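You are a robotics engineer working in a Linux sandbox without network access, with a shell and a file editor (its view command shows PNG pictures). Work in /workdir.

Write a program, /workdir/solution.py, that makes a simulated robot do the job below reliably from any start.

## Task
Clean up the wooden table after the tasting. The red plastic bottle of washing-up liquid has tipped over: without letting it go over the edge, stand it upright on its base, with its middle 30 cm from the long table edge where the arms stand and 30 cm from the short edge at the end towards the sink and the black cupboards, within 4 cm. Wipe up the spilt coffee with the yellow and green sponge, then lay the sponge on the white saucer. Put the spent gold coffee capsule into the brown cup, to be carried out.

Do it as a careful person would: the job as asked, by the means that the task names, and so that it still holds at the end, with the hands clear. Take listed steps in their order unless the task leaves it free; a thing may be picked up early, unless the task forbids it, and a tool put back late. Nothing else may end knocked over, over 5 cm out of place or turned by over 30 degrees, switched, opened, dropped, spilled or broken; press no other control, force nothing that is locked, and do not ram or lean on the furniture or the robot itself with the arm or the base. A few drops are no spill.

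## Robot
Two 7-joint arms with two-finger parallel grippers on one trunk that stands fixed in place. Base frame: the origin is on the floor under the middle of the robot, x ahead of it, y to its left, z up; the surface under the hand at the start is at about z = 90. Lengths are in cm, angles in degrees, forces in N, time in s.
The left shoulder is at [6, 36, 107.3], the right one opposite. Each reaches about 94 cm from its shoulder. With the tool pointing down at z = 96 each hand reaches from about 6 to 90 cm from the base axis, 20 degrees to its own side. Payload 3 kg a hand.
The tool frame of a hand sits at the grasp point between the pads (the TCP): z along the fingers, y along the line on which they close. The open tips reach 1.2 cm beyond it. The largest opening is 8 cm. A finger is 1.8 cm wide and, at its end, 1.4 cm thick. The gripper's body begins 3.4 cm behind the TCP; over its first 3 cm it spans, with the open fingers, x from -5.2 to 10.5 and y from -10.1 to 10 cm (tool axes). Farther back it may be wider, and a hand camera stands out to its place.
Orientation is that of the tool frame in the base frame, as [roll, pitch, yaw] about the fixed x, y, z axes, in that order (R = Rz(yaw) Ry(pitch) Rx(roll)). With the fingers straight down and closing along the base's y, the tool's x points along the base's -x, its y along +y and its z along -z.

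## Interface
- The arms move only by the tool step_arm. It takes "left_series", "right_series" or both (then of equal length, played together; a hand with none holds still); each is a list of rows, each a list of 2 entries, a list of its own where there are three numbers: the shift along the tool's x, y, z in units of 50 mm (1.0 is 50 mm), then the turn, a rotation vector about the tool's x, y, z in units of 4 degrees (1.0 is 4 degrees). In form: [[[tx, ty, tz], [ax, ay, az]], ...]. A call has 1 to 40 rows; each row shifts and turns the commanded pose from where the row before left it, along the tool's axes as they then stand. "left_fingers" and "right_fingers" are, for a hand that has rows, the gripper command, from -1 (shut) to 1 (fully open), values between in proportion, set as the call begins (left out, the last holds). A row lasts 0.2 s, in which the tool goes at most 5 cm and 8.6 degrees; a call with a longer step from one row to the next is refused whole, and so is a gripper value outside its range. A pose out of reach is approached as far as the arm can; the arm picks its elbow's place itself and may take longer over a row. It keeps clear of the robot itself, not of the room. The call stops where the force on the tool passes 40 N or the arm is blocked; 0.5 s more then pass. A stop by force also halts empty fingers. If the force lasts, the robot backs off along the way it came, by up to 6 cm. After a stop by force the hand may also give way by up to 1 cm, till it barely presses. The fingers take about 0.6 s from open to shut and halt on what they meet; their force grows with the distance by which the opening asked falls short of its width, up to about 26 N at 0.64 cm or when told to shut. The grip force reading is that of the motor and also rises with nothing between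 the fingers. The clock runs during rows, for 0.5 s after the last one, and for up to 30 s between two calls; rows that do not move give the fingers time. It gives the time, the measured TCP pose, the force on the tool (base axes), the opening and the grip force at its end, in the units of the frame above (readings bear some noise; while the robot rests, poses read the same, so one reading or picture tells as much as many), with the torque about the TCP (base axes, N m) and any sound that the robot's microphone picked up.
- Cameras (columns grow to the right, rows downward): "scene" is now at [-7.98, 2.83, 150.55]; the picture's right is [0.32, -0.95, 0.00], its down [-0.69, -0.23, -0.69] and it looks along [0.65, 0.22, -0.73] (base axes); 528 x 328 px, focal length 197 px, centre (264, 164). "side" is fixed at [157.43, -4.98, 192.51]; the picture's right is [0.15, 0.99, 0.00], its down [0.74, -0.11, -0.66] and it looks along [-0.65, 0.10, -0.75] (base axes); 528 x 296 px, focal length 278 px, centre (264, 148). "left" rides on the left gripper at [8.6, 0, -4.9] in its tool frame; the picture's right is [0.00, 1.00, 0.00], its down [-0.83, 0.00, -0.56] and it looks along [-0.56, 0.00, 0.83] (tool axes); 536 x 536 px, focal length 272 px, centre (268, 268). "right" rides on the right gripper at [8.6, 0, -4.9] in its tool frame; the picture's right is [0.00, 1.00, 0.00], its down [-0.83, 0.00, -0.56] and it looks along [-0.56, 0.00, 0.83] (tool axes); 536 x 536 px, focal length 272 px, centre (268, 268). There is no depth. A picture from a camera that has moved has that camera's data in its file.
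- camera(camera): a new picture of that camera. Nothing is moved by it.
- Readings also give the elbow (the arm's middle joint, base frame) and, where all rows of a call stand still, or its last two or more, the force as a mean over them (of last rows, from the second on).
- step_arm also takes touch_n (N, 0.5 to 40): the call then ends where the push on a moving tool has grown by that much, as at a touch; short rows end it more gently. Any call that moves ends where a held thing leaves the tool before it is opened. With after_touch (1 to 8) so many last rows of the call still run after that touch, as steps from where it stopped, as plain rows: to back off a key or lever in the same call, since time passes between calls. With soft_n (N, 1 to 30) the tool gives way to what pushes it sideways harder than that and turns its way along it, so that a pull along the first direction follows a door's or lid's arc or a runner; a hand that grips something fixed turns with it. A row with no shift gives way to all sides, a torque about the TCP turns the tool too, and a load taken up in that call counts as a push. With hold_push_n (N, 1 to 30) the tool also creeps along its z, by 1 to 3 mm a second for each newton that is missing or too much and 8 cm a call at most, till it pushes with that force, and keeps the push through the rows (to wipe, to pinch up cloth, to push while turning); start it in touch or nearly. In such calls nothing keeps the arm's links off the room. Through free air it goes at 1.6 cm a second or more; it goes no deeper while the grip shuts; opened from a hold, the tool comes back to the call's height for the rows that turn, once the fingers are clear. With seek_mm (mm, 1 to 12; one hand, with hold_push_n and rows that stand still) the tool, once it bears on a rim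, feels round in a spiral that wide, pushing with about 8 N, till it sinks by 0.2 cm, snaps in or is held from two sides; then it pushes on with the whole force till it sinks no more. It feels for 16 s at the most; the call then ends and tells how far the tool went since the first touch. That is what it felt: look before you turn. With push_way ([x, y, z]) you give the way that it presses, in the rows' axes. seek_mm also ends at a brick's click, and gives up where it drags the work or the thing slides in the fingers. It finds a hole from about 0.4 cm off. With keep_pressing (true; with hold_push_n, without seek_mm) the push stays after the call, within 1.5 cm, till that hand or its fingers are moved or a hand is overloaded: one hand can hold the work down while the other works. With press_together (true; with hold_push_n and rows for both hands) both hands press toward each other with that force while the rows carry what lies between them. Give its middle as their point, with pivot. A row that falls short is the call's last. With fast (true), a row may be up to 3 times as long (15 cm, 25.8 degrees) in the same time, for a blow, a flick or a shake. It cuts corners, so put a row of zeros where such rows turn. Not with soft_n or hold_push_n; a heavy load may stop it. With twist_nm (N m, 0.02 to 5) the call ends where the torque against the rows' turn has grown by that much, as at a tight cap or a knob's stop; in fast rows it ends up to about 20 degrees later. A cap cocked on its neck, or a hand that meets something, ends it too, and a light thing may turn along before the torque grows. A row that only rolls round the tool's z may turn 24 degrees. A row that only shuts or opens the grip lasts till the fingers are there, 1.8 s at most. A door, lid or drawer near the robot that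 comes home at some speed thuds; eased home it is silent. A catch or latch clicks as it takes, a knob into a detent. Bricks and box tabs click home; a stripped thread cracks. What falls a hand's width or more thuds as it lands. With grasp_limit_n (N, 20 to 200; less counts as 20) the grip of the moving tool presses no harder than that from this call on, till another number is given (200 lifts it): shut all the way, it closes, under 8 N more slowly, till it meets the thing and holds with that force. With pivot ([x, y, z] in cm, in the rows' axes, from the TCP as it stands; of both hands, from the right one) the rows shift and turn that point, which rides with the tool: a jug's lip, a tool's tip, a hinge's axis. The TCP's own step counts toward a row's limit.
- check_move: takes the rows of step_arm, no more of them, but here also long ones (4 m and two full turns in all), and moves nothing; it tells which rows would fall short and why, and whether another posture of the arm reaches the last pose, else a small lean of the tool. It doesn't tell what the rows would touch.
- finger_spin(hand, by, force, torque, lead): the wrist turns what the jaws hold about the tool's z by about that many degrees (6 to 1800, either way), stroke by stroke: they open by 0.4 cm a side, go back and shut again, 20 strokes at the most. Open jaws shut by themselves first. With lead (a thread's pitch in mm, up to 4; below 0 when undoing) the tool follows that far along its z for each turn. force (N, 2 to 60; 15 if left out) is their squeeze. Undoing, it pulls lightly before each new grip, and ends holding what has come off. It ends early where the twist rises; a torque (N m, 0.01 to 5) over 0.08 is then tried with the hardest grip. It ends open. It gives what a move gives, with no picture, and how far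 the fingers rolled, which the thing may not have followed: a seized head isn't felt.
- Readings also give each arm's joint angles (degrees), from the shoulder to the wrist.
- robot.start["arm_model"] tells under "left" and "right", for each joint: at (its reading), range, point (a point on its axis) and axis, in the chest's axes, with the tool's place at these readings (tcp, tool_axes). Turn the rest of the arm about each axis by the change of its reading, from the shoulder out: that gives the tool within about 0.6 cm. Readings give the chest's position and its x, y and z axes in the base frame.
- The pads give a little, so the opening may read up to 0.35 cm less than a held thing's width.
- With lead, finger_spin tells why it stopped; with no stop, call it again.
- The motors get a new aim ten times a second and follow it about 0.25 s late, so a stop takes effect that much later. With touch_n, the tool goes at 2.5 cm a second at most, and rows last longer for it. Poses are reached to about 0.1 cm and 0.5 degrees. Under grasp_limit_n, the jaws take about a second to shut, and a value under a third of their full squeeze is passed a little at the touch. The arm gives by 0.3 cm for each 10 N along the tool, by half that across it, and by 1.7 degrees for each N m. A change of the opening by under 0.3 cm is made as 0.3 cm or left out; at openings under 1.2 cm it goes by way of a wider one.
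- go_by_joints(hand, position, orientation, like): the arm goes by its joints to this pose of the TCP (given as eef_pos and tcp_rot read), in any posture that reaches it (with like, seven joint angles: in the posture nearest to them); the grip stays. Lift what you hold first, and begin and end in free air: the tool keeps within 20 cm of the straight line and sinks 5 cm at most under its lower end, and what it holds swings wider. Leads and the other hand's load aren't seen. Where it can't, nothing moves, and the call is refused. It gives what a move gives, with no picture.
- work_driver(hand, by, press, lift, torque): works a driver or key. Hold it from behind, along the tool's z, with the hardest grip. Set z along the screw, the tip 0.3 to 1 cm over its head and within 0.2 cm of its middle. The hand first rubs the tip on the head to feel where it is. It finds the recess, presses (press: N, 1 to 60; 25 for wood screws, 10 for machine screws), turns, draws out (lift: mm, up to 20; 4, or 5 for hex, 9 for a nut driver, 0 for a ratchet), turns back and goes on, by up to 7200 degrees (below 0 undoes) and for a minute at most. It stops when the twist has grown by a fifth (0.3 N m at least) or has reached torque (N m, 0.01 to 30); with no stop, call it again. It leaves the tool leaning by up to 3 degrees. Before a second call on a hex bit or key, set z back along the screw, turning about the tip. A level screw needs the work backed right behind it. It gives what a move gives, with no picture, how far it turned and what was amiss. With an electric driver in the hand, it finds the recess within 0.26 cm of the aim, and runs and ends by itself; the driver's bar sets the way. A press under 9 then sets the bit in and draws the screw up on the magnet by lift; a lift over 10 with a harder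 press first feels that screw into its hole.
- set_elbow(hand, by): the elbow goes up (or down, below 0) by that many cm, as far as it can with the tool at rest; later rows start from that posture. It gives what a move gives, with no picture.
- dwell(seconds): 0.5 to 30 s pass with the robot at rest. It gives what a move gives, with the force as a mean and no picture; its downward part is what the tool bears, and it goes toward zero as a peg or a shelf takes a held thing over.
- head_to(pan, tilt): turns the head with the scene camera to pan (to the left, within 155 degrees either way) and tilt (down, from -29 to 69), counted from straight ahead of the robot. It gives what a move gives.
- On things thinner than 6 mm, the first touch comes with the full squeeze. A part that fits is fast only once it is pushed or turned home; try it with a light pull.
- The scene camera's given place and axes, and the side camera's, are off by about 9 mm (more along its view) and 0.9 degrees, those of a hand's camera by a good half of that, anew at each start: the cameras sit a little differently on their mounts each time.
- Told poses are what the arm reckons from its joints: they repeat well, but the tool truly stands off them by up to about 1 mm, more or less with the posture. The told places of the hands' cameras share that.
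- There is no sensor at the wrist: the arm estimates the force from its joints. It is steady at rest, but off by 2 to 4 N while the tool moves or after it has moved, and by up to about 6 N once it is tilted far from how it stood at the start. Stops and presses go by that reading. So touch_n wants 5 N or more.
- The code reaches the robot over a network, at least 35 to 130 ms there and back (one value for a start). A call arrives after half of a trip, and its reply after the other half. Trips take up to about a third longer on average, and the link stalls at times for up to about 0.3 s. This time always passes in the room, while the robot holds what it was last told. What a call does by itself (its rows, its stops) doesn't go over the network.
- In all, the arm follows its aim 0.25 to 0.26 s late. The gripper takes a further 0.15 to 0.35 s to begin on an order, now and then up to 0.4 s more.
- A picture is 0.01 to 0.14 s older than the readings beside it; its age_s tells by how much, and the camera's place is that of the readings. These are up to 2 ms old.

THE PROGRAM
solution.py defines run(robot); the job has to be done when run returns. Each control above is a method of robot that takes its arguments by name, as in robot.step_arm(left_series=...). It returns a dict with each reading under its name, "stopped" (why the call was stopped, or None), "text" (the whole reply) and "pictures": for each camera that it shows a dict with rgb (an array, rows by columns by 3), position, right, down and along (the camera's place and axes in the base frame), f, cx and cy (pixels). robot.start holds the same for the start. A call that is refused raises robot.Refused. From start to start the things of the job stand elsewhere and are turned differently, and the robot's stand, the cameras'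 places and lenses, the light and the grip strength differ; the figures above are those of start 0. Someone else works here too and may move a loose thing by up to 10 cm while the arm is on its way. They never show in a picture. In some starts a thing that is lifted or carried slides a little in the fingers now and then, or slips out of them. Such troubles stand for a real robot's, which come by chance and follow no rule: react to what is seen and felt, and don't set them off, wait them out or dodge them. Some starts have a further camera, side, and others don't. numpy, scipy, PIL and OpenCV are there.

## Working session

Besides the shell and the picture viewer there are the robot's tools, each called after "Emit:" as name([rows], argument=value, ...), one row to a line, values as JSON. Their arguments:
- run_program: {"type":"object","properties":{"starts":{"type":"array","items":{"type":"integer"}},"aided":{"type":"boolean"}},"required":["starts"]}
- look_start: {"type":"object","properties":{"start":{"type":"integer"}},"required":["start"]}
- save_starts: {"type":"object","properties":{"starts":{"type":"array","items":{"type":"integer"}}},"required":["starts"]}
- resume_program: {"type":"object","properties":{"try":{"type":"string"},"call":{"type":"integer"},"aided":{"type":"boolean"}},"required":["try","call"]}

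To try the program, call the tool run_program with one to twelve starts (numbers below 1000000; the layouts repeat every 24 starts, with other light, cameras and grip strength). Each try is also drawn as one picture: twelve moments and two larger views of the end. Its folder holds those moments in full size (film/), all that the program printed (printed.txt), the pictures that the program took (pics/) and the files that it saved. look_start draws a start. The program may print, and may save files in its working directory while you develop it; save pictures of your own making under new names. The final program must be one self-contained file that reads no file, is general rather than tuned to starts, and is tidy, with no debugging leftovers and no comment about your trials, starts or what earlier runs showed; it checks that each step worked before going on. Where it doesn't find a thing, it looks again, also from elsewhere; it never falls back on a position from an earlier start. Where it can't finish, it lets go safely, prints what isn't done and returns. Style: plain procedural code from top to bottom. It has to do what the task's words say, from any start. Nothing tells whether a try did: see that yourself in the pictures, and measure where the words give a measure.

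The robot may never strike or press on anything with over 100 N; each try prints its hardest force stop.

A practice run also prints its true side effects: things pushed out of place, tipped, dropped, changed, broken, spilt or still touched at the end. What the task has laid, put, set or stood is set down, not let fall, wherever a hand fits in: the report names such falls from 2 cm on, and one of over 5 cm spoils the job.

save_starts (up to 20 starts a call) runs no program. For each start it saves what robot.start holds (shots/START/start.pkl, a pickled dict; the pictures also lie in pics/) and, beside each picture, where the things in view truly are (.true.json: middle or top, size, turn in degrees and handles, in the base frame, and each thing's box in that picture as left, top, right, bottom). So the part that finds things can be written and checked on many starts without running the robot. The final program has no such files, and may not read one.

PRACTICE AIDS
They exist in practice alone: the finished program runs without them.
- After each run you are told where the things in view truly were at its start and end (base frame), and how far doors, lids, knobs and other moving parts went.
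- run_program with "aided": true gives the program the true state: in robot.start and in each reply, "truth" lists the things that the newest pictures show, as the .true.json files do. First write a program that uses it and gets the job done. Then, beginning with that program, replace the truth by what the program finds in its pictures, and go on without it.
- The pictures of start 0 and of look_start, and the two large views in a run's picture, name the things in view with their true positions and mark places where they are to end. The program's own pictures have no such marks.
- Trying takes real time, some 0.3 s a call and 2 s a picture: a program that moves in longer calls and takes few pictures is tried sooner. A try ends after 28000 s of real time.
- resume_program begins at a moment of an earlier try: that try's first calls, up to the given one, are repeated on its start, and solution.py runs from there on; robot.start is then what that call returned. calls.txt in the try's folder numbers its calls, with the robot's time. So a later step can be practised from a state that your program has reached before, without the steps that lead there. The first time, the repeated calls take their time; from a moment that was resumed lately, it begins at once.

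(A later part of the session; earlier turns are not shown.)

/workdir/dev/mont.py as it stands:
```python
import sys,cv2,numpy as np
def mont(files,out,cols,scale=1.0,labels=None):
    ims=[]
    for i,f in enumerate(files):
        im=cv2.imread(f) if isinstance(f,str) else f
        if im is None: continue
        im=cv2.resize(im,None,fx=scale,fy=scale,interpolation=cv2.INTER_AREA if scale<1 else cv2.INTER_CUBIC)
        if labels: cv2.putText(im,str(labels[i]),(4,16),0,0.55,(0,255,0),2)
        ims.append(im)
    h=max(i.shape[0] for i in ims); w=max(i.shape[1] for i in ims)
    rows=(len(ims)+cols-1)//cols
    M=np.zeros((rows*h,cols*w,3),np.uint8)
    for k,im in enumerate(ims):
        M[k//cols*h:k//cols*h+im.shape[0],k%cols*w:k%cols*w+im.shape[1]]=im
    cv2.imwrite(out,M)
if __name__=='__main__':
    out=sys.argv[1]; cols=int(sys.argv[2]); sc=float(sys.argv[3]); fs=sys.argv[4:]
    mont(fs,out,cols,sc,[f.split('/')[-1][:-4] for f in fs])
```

View /workdir/dev/m1.png

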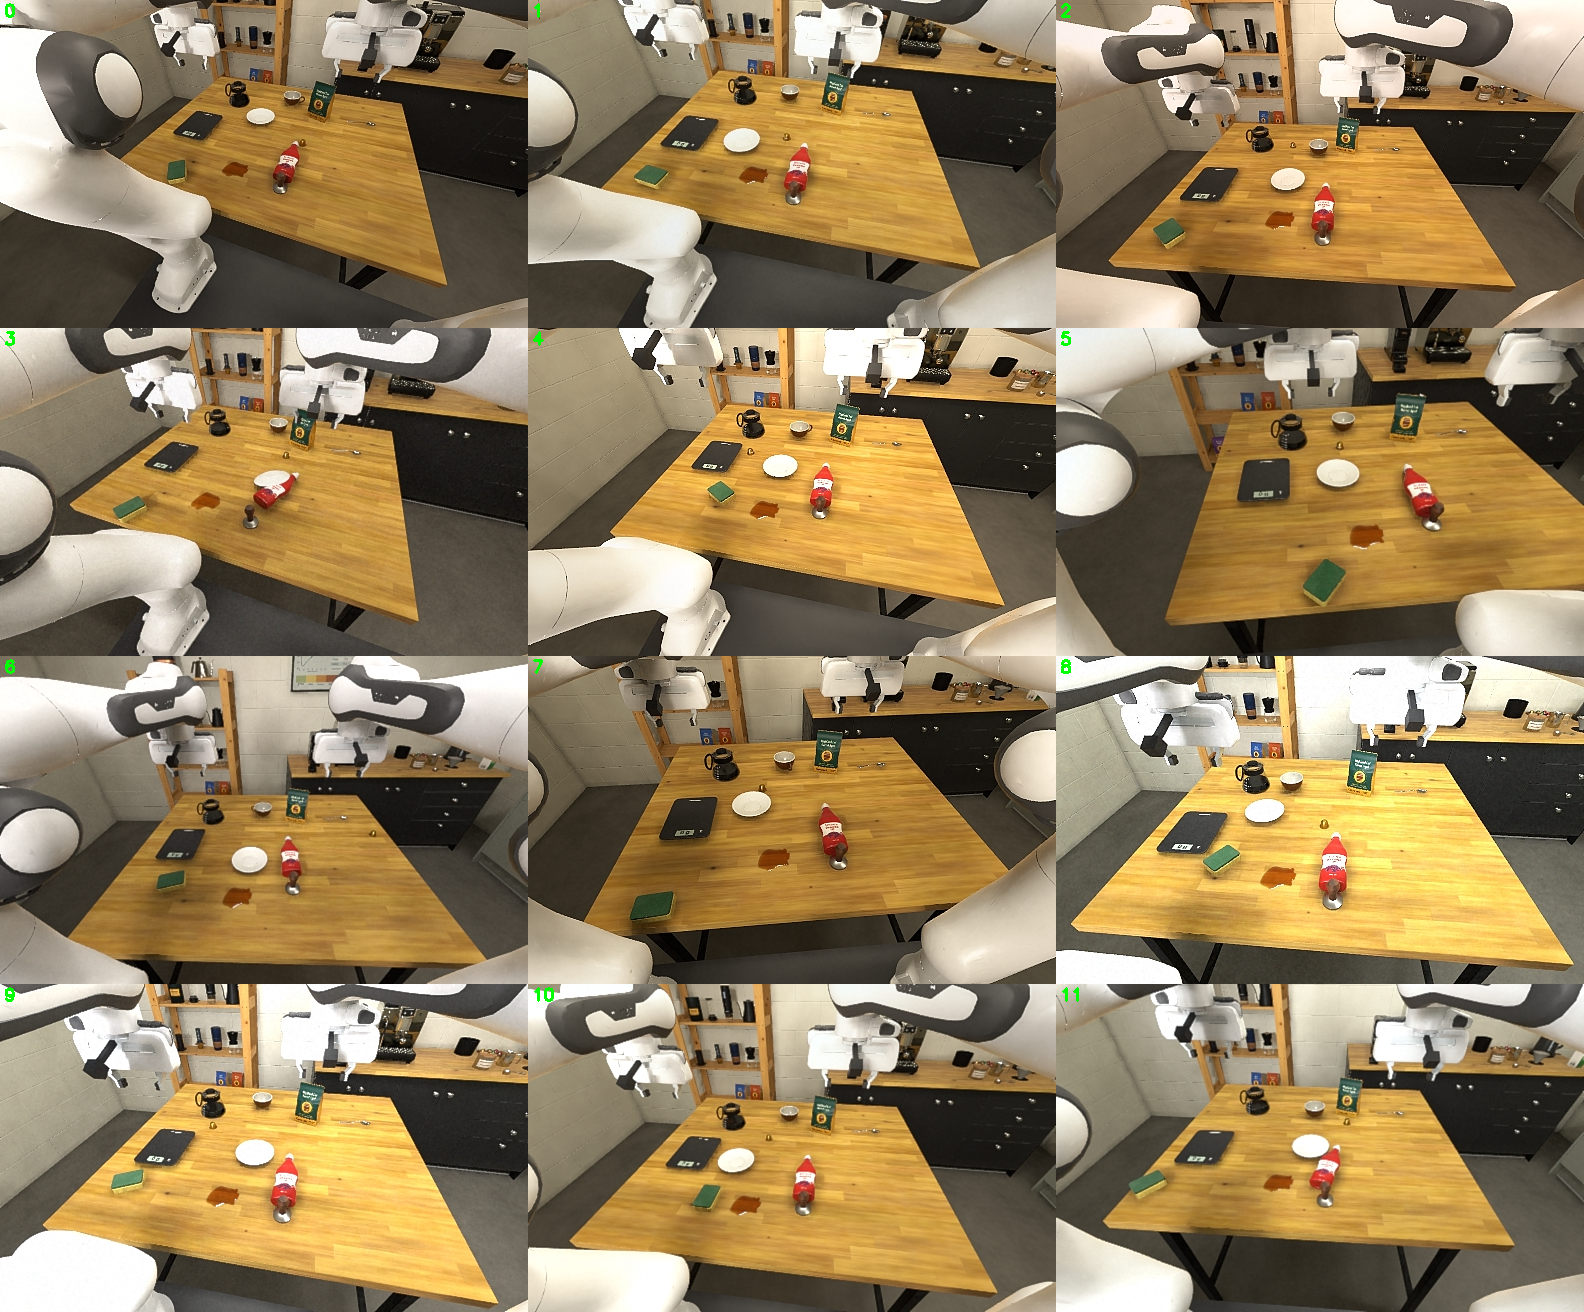

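View /workdir/dev/m2.png

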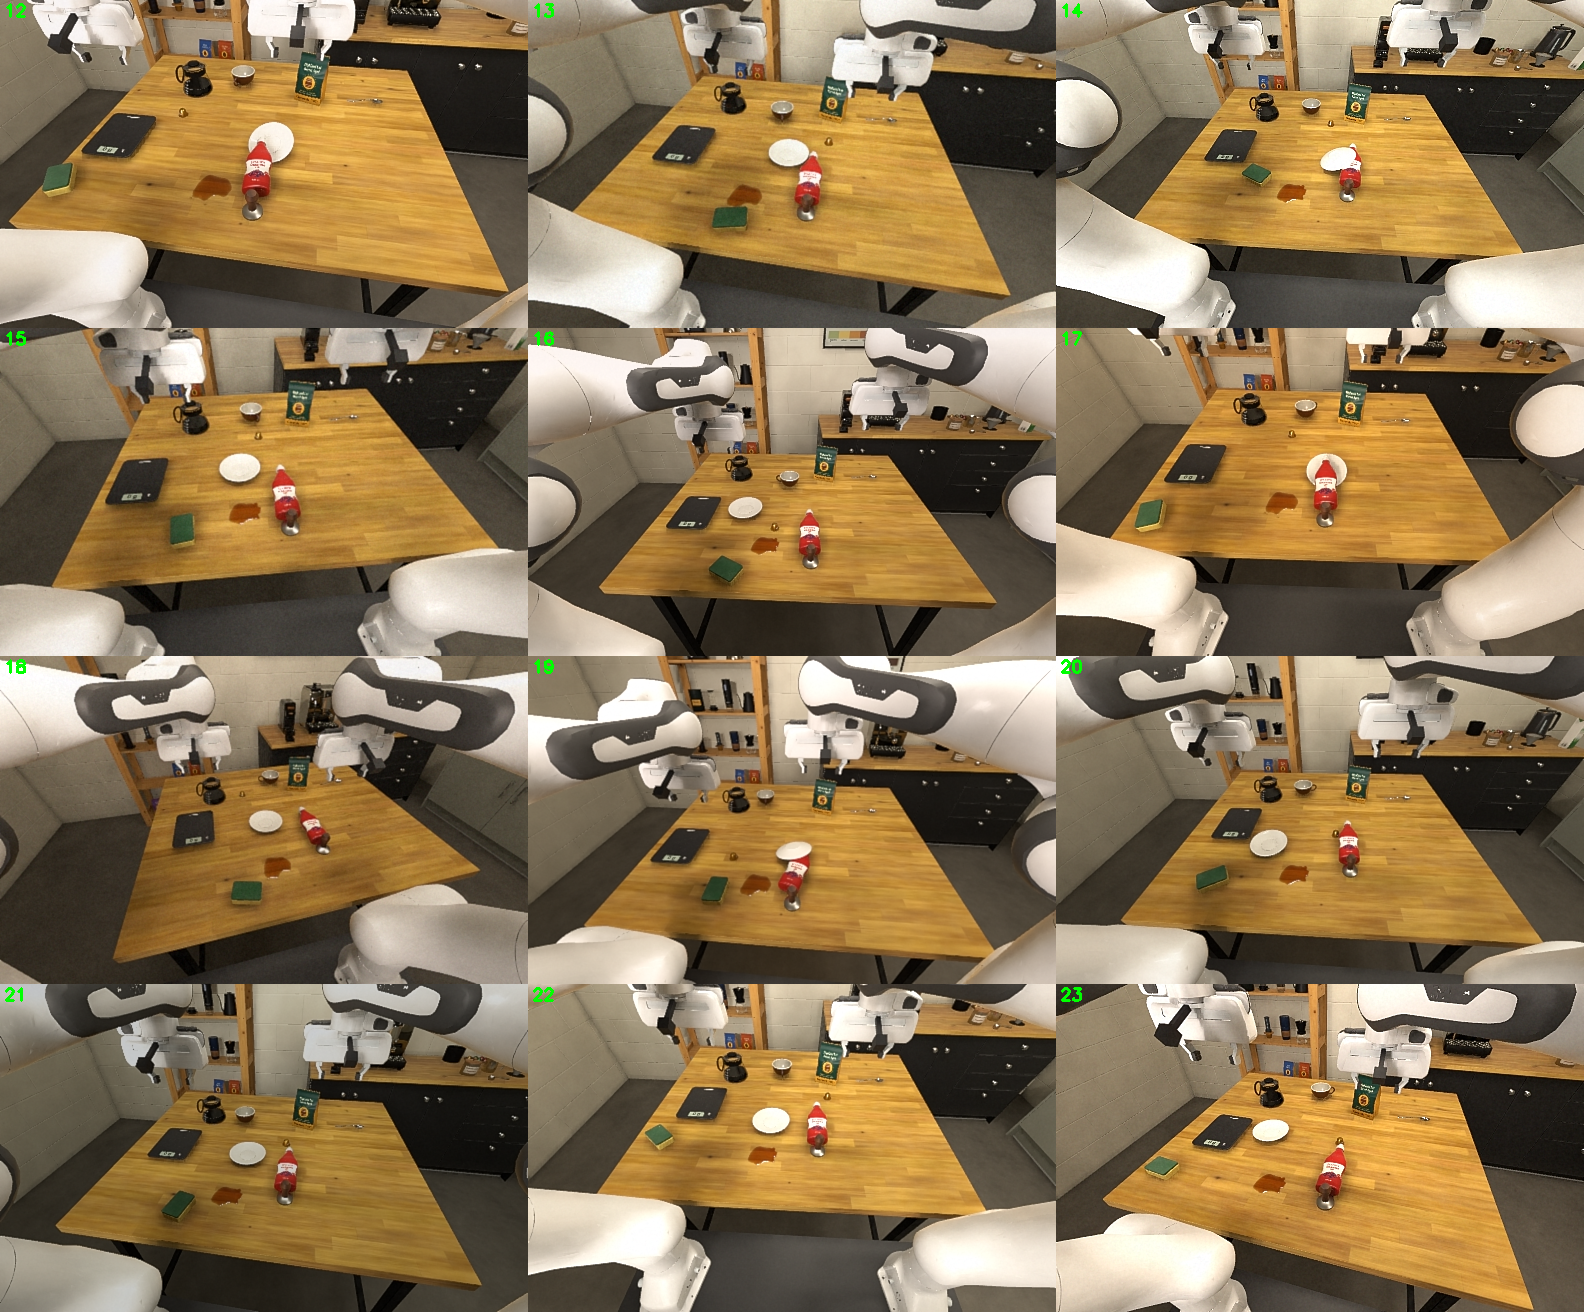

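```bash
cd /workdir; python3 - <<'E'
import sys; sys.path.insert(0,'dev')
from mont import mont
import pickle,cv2,numpy as np,json,glob
ims=[];lab=[]
for s in [3,12,14,17,19,11]:
    st=pickle.load(open(f'shots/{s}/start.pkl','rb'))
    th={}
    for f in glob.glob(f'shots/{s}/pics/*.true.json'):
        for t in json.load(open(f))['things']: th[t['name']]=t
    print(s,th['saucer'],th['washing-up liquid'])
    c=(np.array(th['saucer']['centre'])+th['washing-up liquid']['centre'])/2
    for cam in ['scene','left','right','side']:
        if cam not in st['pictures']:
            ims.append(np.zeros((300,300,3),np.uint8)); lab.append(''); continue
        p=st['pictures'][cam]; d=c-p['position']; z=d@p['along']
        u=p['cx']+p['f']*(d@p['right'])/z; v=p['cy']+p['f']*(d@p['down'])/z
        r=p['f']*20/z
        M=np.array([[150/r,0,150-u*150/r],[0,150/r,150-v*150/r]])
        ims.append(cv2.warpAffine(p['rgb'][...,::-1].copy(),M,(300,300),flags=cv2.INTER_CUBIC)); lab.append(f'{s} {cam}')
mont(ims,'dev/m3.png',4,1.0,lab)
E
```

```text
3 {'name': 'saucer', 'centre': [57.3, 22.8, 93.5], 'size': [15.0, 14.8, 2.0], 'yaw': -3.0, 'tilt': 160, 'foot_top_z': [88.9, 98.0], 'box': [67, 244, 170, 306]} {'name': 'washing-up liquid', 'centre': [52.8, 17.9, 92.5], 'size': [7.8, 5.0, 22.5], 'yaw': -115.0, 'tilt': 90, 'foot_top_z': [90.0, 95.0], 'box': [53, 180, 122, 308]}
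12 {'name': 'saucer', 'centre': [57.6, 8.5, 92.1], 'size': [15.0, 14.8, 2.0], 'yaw': -117.0, 'tilt': 22, 'foot_top_z': [88.4, 95.8], 'box': [0, 208, 84, 296]} {'name': 'washing-up liquid', 'centre': [47.9, 11.0, 92.5], 'size': [7.8, 5.0, 22.5], 'yaw': -86.0, 'tilt': 90, 'foot_top_z': [89.8, 95.2], 'box': [0, 88, 63, 260]}
14 {'name': 'saucer', 'centre': [55.7, -3.2, 93.6], 'size': [15.0, 14.8, 2.0], 'yaw': 138.0, 'tilt': 159, 'foot_top_z': [89.2, 97.9], 'box': [0, 76, 83, 195]} {'name': 'washing-up liquid', 'centre': [53.6, -9.0, 92.5], 'size': [7.8, 5.0, 22.5], 'yaw': -96.0, 'tilt': 90, 'foot_top_z': [89.8, 95.2], 'box': [0, 188, 13, 209]}
17 {'name': 'saucer', 'centre': [52.5, -1.9, 91.7], 'size': [15.0, 14.8, 2.0], 'yaw': -153.0, 'tilt': 14, 'foot_top_z': [88.2, 95.3], 'box': [0, 91, 67, 199]} {'name': 'washing-up liquid', 'centre': [46.6, -1.7, 93.5], 'size': [7.8, 5.0, 22.5], 'yaw': -90.0, 'tilt': 85, 'foot_top_z': [89.8, 97.1], 'box': [0, 38, 34, 189]}
19 {'name': 'saucer', 'centre': [55.2, 5.7, 93.5], 'size': [15.0, 14.8, 2.0], 'yaw': -44.0, 'tilt': 160, 'foot_top_z': [89.6, 97.4], 'box': [0, 211, 120, 282]} {'name': 'washing-up liquid', 'centre': [46.6, 2.9, 92.5], 'size': [7.8, 5.0, 22.5], 'yaw': -108.0, 'tilt': 90, 'foot_top_z': [90.0, 95.0], 'box': [0, 98, 54, 224]}
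11 {'name': 'saucer', 'centre': [68.7, 8.3, 91.0], 'size': [15.0, 14.8, 2.0], 'yaw': 156.0, 'tilt': 0, 'foot_top_z': [90.0, 92.0], 'box': [98, 195, 180, 266]} {'name': 'washing-up liquid', 'centre': [57.3, 0.2, 92.5], 'size': [7.8, 5.0, 22.5], 'yaw': -106.0, 'tilt': 90, 'foot_top_z': [89.8, 95.2], 'box': [28, 86, 99, 233]}
```

View /workdir/dev/m3.png

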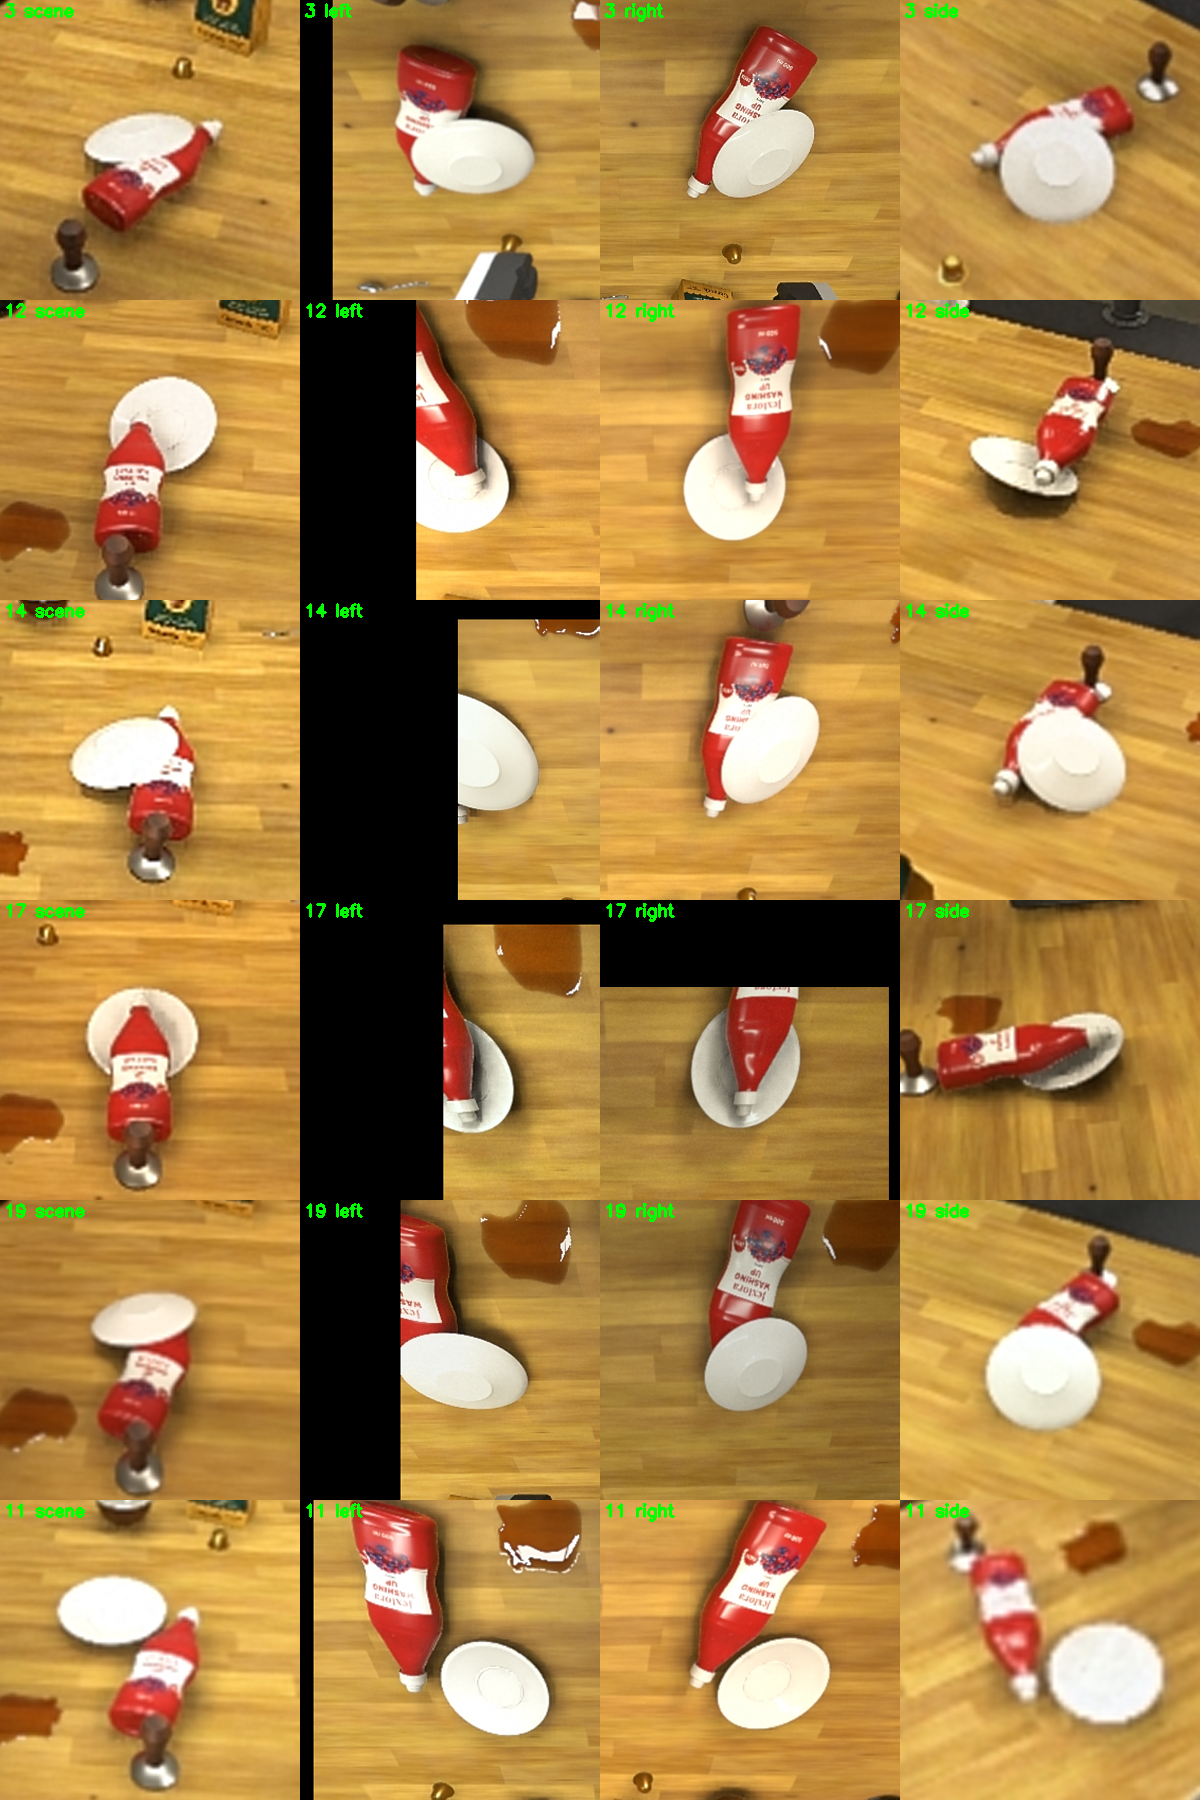

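```bash
cd /workdir; cat > dev/lib0.py <<'E'
import numpy as np, cv2, pickle
from scipy.spatial.transform import Rotation as Rot
np.set_printoptions(precision=2, suppress=True, linewidth=160)
S = {}
def unit(v):
    v=np.asarray(v,float); return v/np.linalg.norm(v)
def note(r):
    S['r']={**S.get('r',{}),**r}; return r
def pose(h):
    r=S['r']; return np.array(r[h+'_eef_pos'],float), Rot.from_euler('xyz',r[h+'_tcp_rot'],degrees=True).as_matrix()
def frame(heading,pitch,spin=0):
    """fingers point along heading, pitch below level; spin 0: camera on top/far side"""
    a,b=np.radians([heading,pitch])
    z=np.array([np.cos(a)*np.cos(b),np.sin(a)*np.cos(b),-np.sin(b)])
    x=np.array([np.cos(a)*np.sin(b),np.sin(a)*np.sin(b),np.cos(b)])
    return np.c_[x,np.cross(z,x),z]@Rot.from_euler('z',spin,degrees=True).as_matrix()
def rows_to(p,R,p1,R1,step=4.0,turn=8.0):
    rv=Rot.from_matrix(R.T@R1).as_rotvec(degrees=True)
    n=int(max(1,np.ceil(np.linalg.norm(p1-p)/step),np.ceil(np.linalg.norm(rv)/turn)))
    dR=Rot.from_rotvec(rv/n,degrees=True).as_matrix(); rows=[]
    for i in range(n):
        rows.append([list(map(float,R.T@(p1-p)/n/5)),list(map(float,rv/n/4))]); R=R@dR
    return rows
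def move(h,p1,R1=None,step=4.0,turn=8.0,fingers=None,**kw):
    p,R=pose(h); p1=np.array(p1,float)
    if R1 is None: R1=R
    rows=rows_to(p,R,p1,R1,step,turn)
    for i in range(0,len(rows),40):
        a={h+'_series':rows[i:i+40],**kw}
        if fingers is not None: a[h+'_fingers']=fingers
        r=note(S['robot'].step_arm(**a))
        if r['stopped']: break
    p,R=pose(h)
    print('move',h,p1,'err',p-p1,'rot %.1f'%Rot.from_matrix(R.T@R1).magnitude().__mul__(57.3),'F',r[h+'_force'],'T',r[h+'_torque'],'w',r[h+'_grip_width'],r[h+'_finger_force'],'q',r[h+'_joint angles'],'t',r['clock'],r['stopped'] or '')
    return r
def grip(h,v,n=4,**kw):
    r=note(S['robot'].step_arm(**{h+'_series':[[[0,0,0],[0,0,0]]]*n,h+'_fingers':v},**kw))
    print('grip',h,v,'w',r[h+'_grip_width'],r[h+'_finger_force'],'F',r[h+'_force'],'t',r['clock'],r['stopped'] or ''); return r
def joints(h,p,R,like=None):
    a=dict(hand=h,position=list(map(float,p)),orientation=list(map(float,Rot.from_matrix(R).as_euler('xyz',degrees=True))))
    if like is not None: a['like']=list(map(float,like))
    try: r=note(S['robot'].go_by_joints(**a))
    except S['robot'].Refused as e: print('refused',e); return None
    print('joints',h,np.array(p),'err',pose(h)[0]-p,'q',r[h+'_joint angles'],'t',r['clock'],r['stopped'] or ''); return r
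def shot(c):
    r=note(S['robot'].camera(camera=c)); p=dict(r['pictures'][c]); p['cam']=c
    if c in('left','right'): p['tcp'],p['R']=pose(c)
    p['truth']=r.get('truth')
    S.setdefault('pics',[]).append(p); pickle.dump(S['pics'],open('pics.pkl','wb')); return p
def truth(name):
    t=S['r'].get('truth'); t=t['things'] if isinstance(t,dict) else t
    for x in t: S.setdefault('truth',{})[x['name']]=x
    return S['truth'].get(name)
E
cat > dev/e1.py <<'E'
def run(robot):
    S['robot']=robot; note(robot.start)
    print(robot.start.keys()); print(robot.start['truth'])
    b=np.array(truth('washing-up liquid')['centre']); cup=np.array(truth('coffee cup')['centre']); cap=np.array(truth('coffee capsule')['centre']); sp=np.array(truth('sponge')['centre'])
    r=robot.camera(camera='right'); print(r.keys()); print(r['text'])
    r=move('left',[45,50,120]); print(r['text'], r['pictures'].keys())
    joints('right',b+[0,0,25],frame(0,90),[40,20,0,90,0,90,-140])
    shot('right')
    move('right',b+[5,0,18],frame(0,56)); shot('right')
    move('right',b+[0,0,9],frame(0,90)); shot('right')
    move('right',cap+[0,0,9],frame(20,90)); shot('right')
    move('right',cap+[0,0,5],frame(30,60)); shot('right')
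    move('right',[45,-30,120],frame(0,90)); shot('right')
    joints('left',sp+[0,0,20],frame(20,90),[-30,0,0,120,0,90,-180]); shot('left')
    move('left',[45,35,110],frame(0,70)); shot('left')
    move('left',[75,30,110],frame(-8,60)); shot('left')
    d=unit(np.r_[cup[:2]-[6,36],0]); hd=np.degrees(np.arctan2(d[1],d[0]))
    for pitch in (70,60,55,50,45,40,35):
        for dist in np.arange(84,96,0.5):
            p,R=pose('left'); t=np.array([6,36,95.5])+d*dist
            rows=rows_to(p,R,t,frame(hd,pitch))
            c=robot.check_move(left_series=rows)
            if dist==84 and pitch==70: print(c)
            if 'short' in c['text'] and 'no row' not in c['text'].lower():
                print(pitch,dist,c['text']); break
    move('left',np.array([6,36,106])+d*88,frame(hd,50)); shot('left')
    move('left',np.array([6,36,102])+d*91,frame(hd,45)); shot('left')
    move('left',np.array([6,36,102])+d*95,frame(hd,45)); shot('left'); print(S['r']['text'])
    shot('scene'); shot('side')
    move('left',[60,36,115],frame(0,70))
E
cat dev/lib0.py dev/e1.py > solution.py
```

```text
(no output)
```

Emit:
run_program(starts=[0], aided=true)

```text
start 0: the program ran to its end; ended at 44 s after 145 calls; force stops 0; side effects: sponge was laid on the spill, not wiped over it; picture: runs/003_start0/film.png
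truly, at the start (base frame, cm): washing-up liquid middle [49.9, 13.1, 92.5], turned -91.0 degrees; tasting table top [70.0, 22.5, 90.0], turned -90.0 degrees; sponge middle [29.1, 53.3, 91.6]; saucer middle [77.1, 35.9, 91.0], turned -175.0 degrees; coffee capsule middle [63.7, 10.3, 91.3], turned 37.0 degrees; coffee cup middle [98.1, 22.7, 92.9], turned 102.0 degrees; kitchen scale tare button middle [51.4, 57.5, 91.9], slid to -0.0 (shut 0.0, open 0.2); kitchen scale middle [60.0, 63.0, 90.9], turned -90.0 degrees; tamper middle [35.9, 13.0, 94.1], turned -90.0 degrees
truly, at the end (base frame, cm): washing-up liquid middle [49.9, 13.1, 92.5], turned -91.0 degrees; tasting table top [70.0, 22.5, 90.0], turned -90.0 degrees; sponge middle [29.1, 53.3, 91.6]; saucer middle [77.1, 35.9, 91.0], turned -175.0 degrees; coffee capsule middle [63.7, 10.3, 91.3], turned 37.0 degrees; coffee cup middle [98.1, 22.7, 92.9], turned 102.0 degrees; server lid middle [88.3, 53.3, 101.7], turned -86.0 degrees; kitchen scale middle [60.0, 63.0, 90.9], turned -90.0 degrees; coffee server middle [88.2, 54.4, 96.0], turned -86.0 degrees; tamper middle [35.9, 13.0, 94.1], turned -90.0 degrees
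truly, parts that move: kitchen scale tare button slides from 0 (shut) to 2 (open) mm: -0 at the start, -0 to -0 on the way, -0 at the end
: [90.0, 95.9], 'handles': [[99.3, 17.2, 93.4]]}, {'name': 'server lid', 'centre': [88.3, 53.3, 101.7], 'size': [7.9, 7.9, 2.2], 'yaw': -86.0, 'tilt': 0, 'foot_top_z': [100.6, 102.8]}, {'name': 'coffee bag', 'centre': [89.2, 6.9, 99.2], 'size': [10.7, 7.5, 18.4], 'yaw': -109.0, 'tilt': 0, 'foot_top_z': [90.0, 108.4]}, {'name': 'coffee server', 'centre': [88.2, 54.4, 96.0], 'size': [14.7, 12.4, 11.9], 'yaw': -86.0, 'tilt': 0, 'foot_top_z': [90.0, 101.9], 'handles': [[87.8, 61.0, 97.0]]}, {'name': 'kitchen scale', 'centre': [60.0, 63.0, 90.9], 'size': [17.0, 22.0, 1.8], 'yaw': -90.0, 'tilt': 0, 'foot_top_z': [90.0, 91.8]}], 'pictures': {}}
70 87.5 left hand would fall short: row 6 (row 6: the arm is stretched; short by 0.4 cm and 0.0 degrees; no clear posture reaches the last pose from here; it does with the tool turned by [-4.0, -30.0, 0.0] degrees about the base axes)
60 90.5 left hand would fall short: row 7 (row 7: the arm is stretched; short by 0.7 cm and 0.0 degrees; no clear posture reaches the last pose from here)
55 91.5 left hand would fall short: row 7 (row 7: the arm is stretched; short by 0.6 cm and 0.0 degrees; no clear posture reaches the last pose from here)
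50 92.5 left hand would fall short: row 7 (row 7: the arm is stretched; short by 0.7 cm and 0.0 degrees; no clear posture reaches the last pose from here)
45 93.0 left hand would fall short: row 8 (row 8: the arm is stretched; short by 0.4 cm and 0.0 degrees; no clear posture reaches the last pose from here)
40 93.5 left hand would fall short: row 8 (row 8: the arm is stretched; short by 0.3 cm and 0.0 degrees; no clear posture reaches the last pose from here)
35 94.0 left hand would fall short: row 8 (row 8: the arm is stretched; short by 0.5 cm and 0.0 degrees; no clear posture reaches the last pose from here)
move left [ 93.1   23.42 106.  ] err [-0.02  0.03  0.04] rot 0.2 F [-1.2, 1.3, -1.4] T [-0.18, -0.1, -0.08] w 8.0 0.0 q [11.5, 48.3, -5.1, 62.7, 6.3, 29.0, -183.0] t 37.4 
move left [ 96.07  22.99 102.  ] err [0.   0.04 0.02] rot 0.2 F [-0.5, 2.5, -2.0] T [-0.4, -0.22, -0.13] w 8.0 0.1 q [10.6, 59.0, -4.3, 52.2, 5.9, 23.8, -182.7] t 38.7 
move left [100.02  22.42 102.  ] err [-2.26  0.31  0.05] rot 0.1 F [0.0, 2.1, -1.3] T [-0.37, -0.19, -0.14] w 8.0 0.1 q [9.6, 71.6, -4.3, 29.2, 5.0, 34.1, -181.2] t 39.9 
taken
move left [ 60.  36. 115.] err [-0.03  0.02  0.04] rot 0.2 F [-1.2, 1.6, -0.1] T [-0.29, -0.13, -0.06] w 8.0 0.0 q [10.7, -14.4, -10.1, 128.9, -3.6, 45.2, -177.5] t 43.5
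```

```bash
cd /workdir; ls runs runs/003_start0 runs/003_start0/pics | head -60; cut -c1-900 runs/003_start0/printed.txt | head -60
```

```text
runs:
003_start0

runs/003_start0:
calls.txt
film
film.png
pics
pics.pkl
printed.txt
solution.py

runs/003_start0/pics:
000_left.json
000_left.png
000_right.json
000_right.png
000_scene.json
000_scene.png
000_side.json
000_side.png
001_right.json
001_right.png
005_right.json
005_right.png
007_right.json
007_right.png
009_right.json
009_right.png
012_right.json
012_right.png
014_right.json
014_right.png
016_right.json
016_right.png
019_left.json
019_left.png
021_left.json
021_left.png
023_left.json
023_left.png
144_left.json
144_left.png
146_left.json
146_left.png
148_left.json
148_left.png
149_scene.json
149_scene.png
150_side.json
150_side.png
dict_keys(['stopped', 'text', 'clock', 'left_eef_pos', 'left_tcp_rot', 'left_force', 'left_torque', 'left_grip_width', 'left_finger_force', 'left_joint angles', 'left_elbow', 'right_eef_pos', 'right_tcp_rot', 'right_force', 'right_torque', 'right_grip_width', 'right_finger_force', 'right_joint angles', 'right_elbow', 'chest position', 'chest axes', 'head pan, tilt', 'truth', 'pictures', 'arm_model'])
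[{'name': 'washing-up liquid', 'centre': [49.9, 13.1, 92.5], 'size': [7.8, 5.0, 22.5], 'yaw': -91.0, 'tilt': 90, 'foot_top_z': [89.8, 95.2]}, {'name': 'tasting table', 'top': [70.0, 22.5, 90.0], 'size': [116.5, 96.0], 'yaw': -90.0}, {'name': 'sponge', 'centre': [29.1, 53.3, 91.6], 'corners': [[34.5, 53.4, 90.3], [31.1, 58.3, 90.3], [23.7, 53.3, 91.7], [27.1, 48.3, 90.3]], 'top_z': 93.2}, {'name': 'saucer', 'centre': [77.1, 35.9, 91.0], 'size': [15.0, 14.8, 2.0], 'yaw': -175.0, 'tilt': 0, 'foot_top_z': [90.0, 92.0]}, {'name': 'coffee capsule', 'centre': [63.7, 10.3, 91.3], 'size': [3.7, 3.7, 2.6], 'yaw': 37.0, 'tilt': 0, 'foot_top_z': [90.0, 92.6]}, {'name': 'coffee cup', 'centre': [98.1, 22.7, 92.9], 'size': [12.5, 9.9, 5.9], 'yaw': 102.0, 'tilt': 0, 'foot_top_z': [90.0, 95.9], 'handles': [[99.3, 17.2, 93.4]]}, {'name': 'kitchen scale tare button', 'centre': [51.4, 57.5, 91.9], 'handles'
dict_keys(['stopped', 'text', 'taken', 'truth', 'pictures'])
taken
move left [ 45.  50. 120.] err [-0.06 -0.02 -0.02] rot 0.1 F [-0.8, 0.8, -1.3] T [-0.05, -0.14, 0.07] w 8.0 0.1 q [-16.3, -26.5, -2.8, 126.5, -1.3, 79.9, -18.6] t 1.1 
clock: 1.1
left_eef_pos: [44.94, 49.98, 119.98]
left_tcp_rot: [-180.0, 0.1, 180.0]
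left_force: [-0.8, 0.8, -1.3]
left_torque: [-0.05, -0.14, 0.07]
left_grip_width: 8.0
left_finger_force: 0.1
left_joint angles: [-16.3, -26.5, -2.8, 126.5, -1.3, 79.9, -18.6]
left_elbow: [-0.59, 34.48, 139.31]
right_eef_pos: [48.46, -1.94, 129.26]
right_tcp_rot: [-180.0, 0.0, 180.0]
right_force: [0.4, -0.4, -0.1]
right_torque: [0.06, 0.09, 0.03]
right_grip_width: 8.0
right_finger_force: 0.0
right_joint angles: [33.7, -0.5, 5.0, 86.4, 0.1, 94.2, 38.7]
right_elbow: [12.2, -30.99, 139.0]
left joints allow a turn about the tool's z of: [250.0, -200.0]
chest position: [0.01, -0.02, 107.29]
chest axes: [[1.0, 0.0, -0.0001], [0.0, 1.0, 0.0001], [0.0001, -0.0001, 1.0]]
head pan, tilt: [18.5, 46.6] dict_keys([])
joints right [ 49.9  13.1 117.5] err [-0.01  0.02  0.02] q [43.0, 19.0, 6.6, 77.9, -2.3, 83.5, -130.5] t 5.8 
move right [ 54.9  13.1 110.5] err [-0.05  0.05  0.01] rot 0.2 F [-1.7, 0.5, 0.0] T [0.25, -0.05, -0.03] w 8.0 0.1 q [48.5, 14.1, 1.0, 102.6, -36.6, 45.8, -108.4] t 7.5 
move right [ 49.9  13.1 101.5] err [-0.03 -0.01 -0.06] rot 0.2 F [-0.4, 0.0, -0.7] T [0.01, 0.01, 0.04] w 8.0 0.0 q [42.4, 21.9, 6.7, 97.3, -2.9, 60.8, -130.1] t 9.4 
move right [ 63.7  10.3 100.3] err [ 0.06 -0.03  0.03] rot 0.3 F [-1.8, -0.5, -1.2] T [0.05, -0.13, 0.0] w 8.0 0.1 q [33.3, 39.7, 8.0, 70.5, -5.4, 70.5, -158.8] t 10.9 
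move right [63.7 10.3 96.3] err [0.01 0.06 0.  ] rot 0.3 F [-1.8, -0.7, -0.8] T [0.08, -0.21, 0.22] w 8.0 0.0 q [36.5, 29.7, 1.8, 103.9, -17.0, 17.1, -157.2] t 12.4 
move right [ 45. -30. 120.] err [ 0.08 -0.11 -0.11] rot 0.5 F [-0.4, 0.8, -2.2] T [-0.07, -0.12, -0.03] w 8.0 0.1 q [19.0, -30.4, -8.3, 129.5, -3.9, 80.3, -167.4] t 15.7 
joints left [ 29.1  53.3 111.6] err [ 0.    0.03 -0.01] q [-13.3, -53.7, -18.7, 154.4, -15.2, 78.0, -181.3] t 20.4 
move left [ 45.  35. 110.] err [-0.08 -0.1  -0.09] rot 0.3 F [-0.7, 0.6, -0.3] T [-0.17, 0.03, 0.24] w 8.0 0.1 q [7.2, -40.6, -5.4, 157.7, -6.2, 43.3, -173.7] t 22.6 
move left [ 75.  30. 110.] err [-0.01 -0.13  0.04] rot 0.6 F [-0.8, 1.5, -1.2] T [-0.33, -0.12, -0.06] w 8.0 0.1 q [13.6, 11.6, -9.0, 110.0, 6.2, 29.1, -187.8] t 24.9 
{'stopped': None, 'text': 'every row is in reach', 'every row is in reach': '', 'truth': [{'name': 'washing-up liquid', 'centre': [49.9, 13.1, 92.5], 'size': [7.8, 5.0, 22.5], 'yaw': -91.0, 'tilt': 90, 'foot_top_z': [89.8, 95.2]}, {'name': 'tasting table', 'top': [70.0, 22.5, 90.0], 'size': [116.5, 96.0], 'yaw': -90.0}, {'name': 'sponge', 'centre': [29.1, 53.3, 91.6], 'corners': [[34.5, 53.4, 90.3], [31.1, 58.3, 90.3], [23.7, 53.3, 91.7], [27.1, 48.3, 90.3]], 'top_z': 93.2}, {'name': 'saucer', 'centre': [77.1, 35.9, 91.0], 'size': [15.0, 14.8, 2.0], 'yaw': -175.0, 'tilt': 0, 'foot_top_z': [90.0, 92.0]}, {'name': 'coffee capsule', 'centre': [63.7, 10.3, 91.3], 'size': [3.7, 3.7, 2.6], 'yaw': 37.0, 'tilt': 0, 'foot_top_z': [90.0, 92.6]}, {'name': 'coffee cup', 'centre': [98.1, 22.7, 92.9], 'size': [12.5, 9.9, 5.9], 'yaw': 102.0, 'tilt': 0, 'foot_top_z': [90.0, 95.9], 'handles': [[99.3, 17.
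70 87.5 left hand would fall short: row 6 (row 6: the arm is stretched; short by 0.4 cm and 0.0 degrees; no clear posture reaches the last pose from here; it does with the tool turned by [-4.0, -30.0, 0.0] degrees about the base axes)
60 90.5 left hand would fall short: row 7 (row 7: the arm is stretched; short by 0.7 cm and 0.0 degrees; no clear posture reaches the last pose from here)
55 91.5 left hand would fall short: row 7 (row 7: the arm is stretched; short by 0.6 cm and 0.0 degrees; no clear posture reaches the last pose from here)
50 92.5 left hand would fall short: row 7 (row 7: the arm is stretched; short by 0.7 cm and 0.0 degrees; no clear posture reaches the last pose from here)
45 93.0 left hand would fall short: row 8 (row 8: the arm is stretched; short by 0.4 cm and 0.0 degrees; no clear posture reaches the last pose from here)
40 93.5 left hand would fall short: row 8 (row 8: the arm is stretched; short by 0.3 cm and 0.0 degrees; no clear posture reaches the last pose from here)
35 94.0 left hand would fall short: row 8 (row 8: the arm is stretched; short by 0.5 cm and 0.0 degrees; no clear posture reaches the last pose from here)
move left [ 93.1   23.42 106.  ] err [-0.02  0.03  0.04] rot 0.2 F [-1.2, 1.3, -1.4] T [-0.18, -0.1, -0.08] w 8.0 0.0 q [11.5, 48.3, -5.1, 62.7, 6.3, 29.0, -183.0] t 37.4 
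move left [ 96.07  22.99 102.  ] err [0.   0.04 0.02] rot 0.2 F [-0.5, 2.5, -2.0] T [-0.4, -0.22, -0.13] w 8.0 0.1 q [10.6, 59.0, -4.3, 52.2, 5.9, 23.8, -182.7] t 38.7 
move left [100.02  22.42 102.  ] err [-2.26  0.31  0.05] rot 0.1 F [0.0, 2.1, -1.3] T [-0.37, -0.19, -0.14] w 8.0 0.1 q [9.6, 71.6, -4.3, 29.2, 5.0, 34.1, -181.2] t 39.9 
taken
move left [ 60.  36. 115.] err [-0.03  0.02  0.04] rot 0.2 F [-1.2, 1.6, -0.1] T [-0.29, -0.13, -0.06] w 8.0 0.0 q [10.7, -14.4, -10.1, 128.9, -3.6, 45.2, -177.5] t 43.5 
```

```bash
cd /workdir; P=runs/003_start0/pics; python3 dev/mont.py dev/m.png 3 1 $P/005_right.png $P/007_right.png $P/009_right.png $P/012_right.png $P/014_right.png $P/016_right.png $P/019_left.png $P/023_left.png $P/146_left.png
```

```text
(no output)
```

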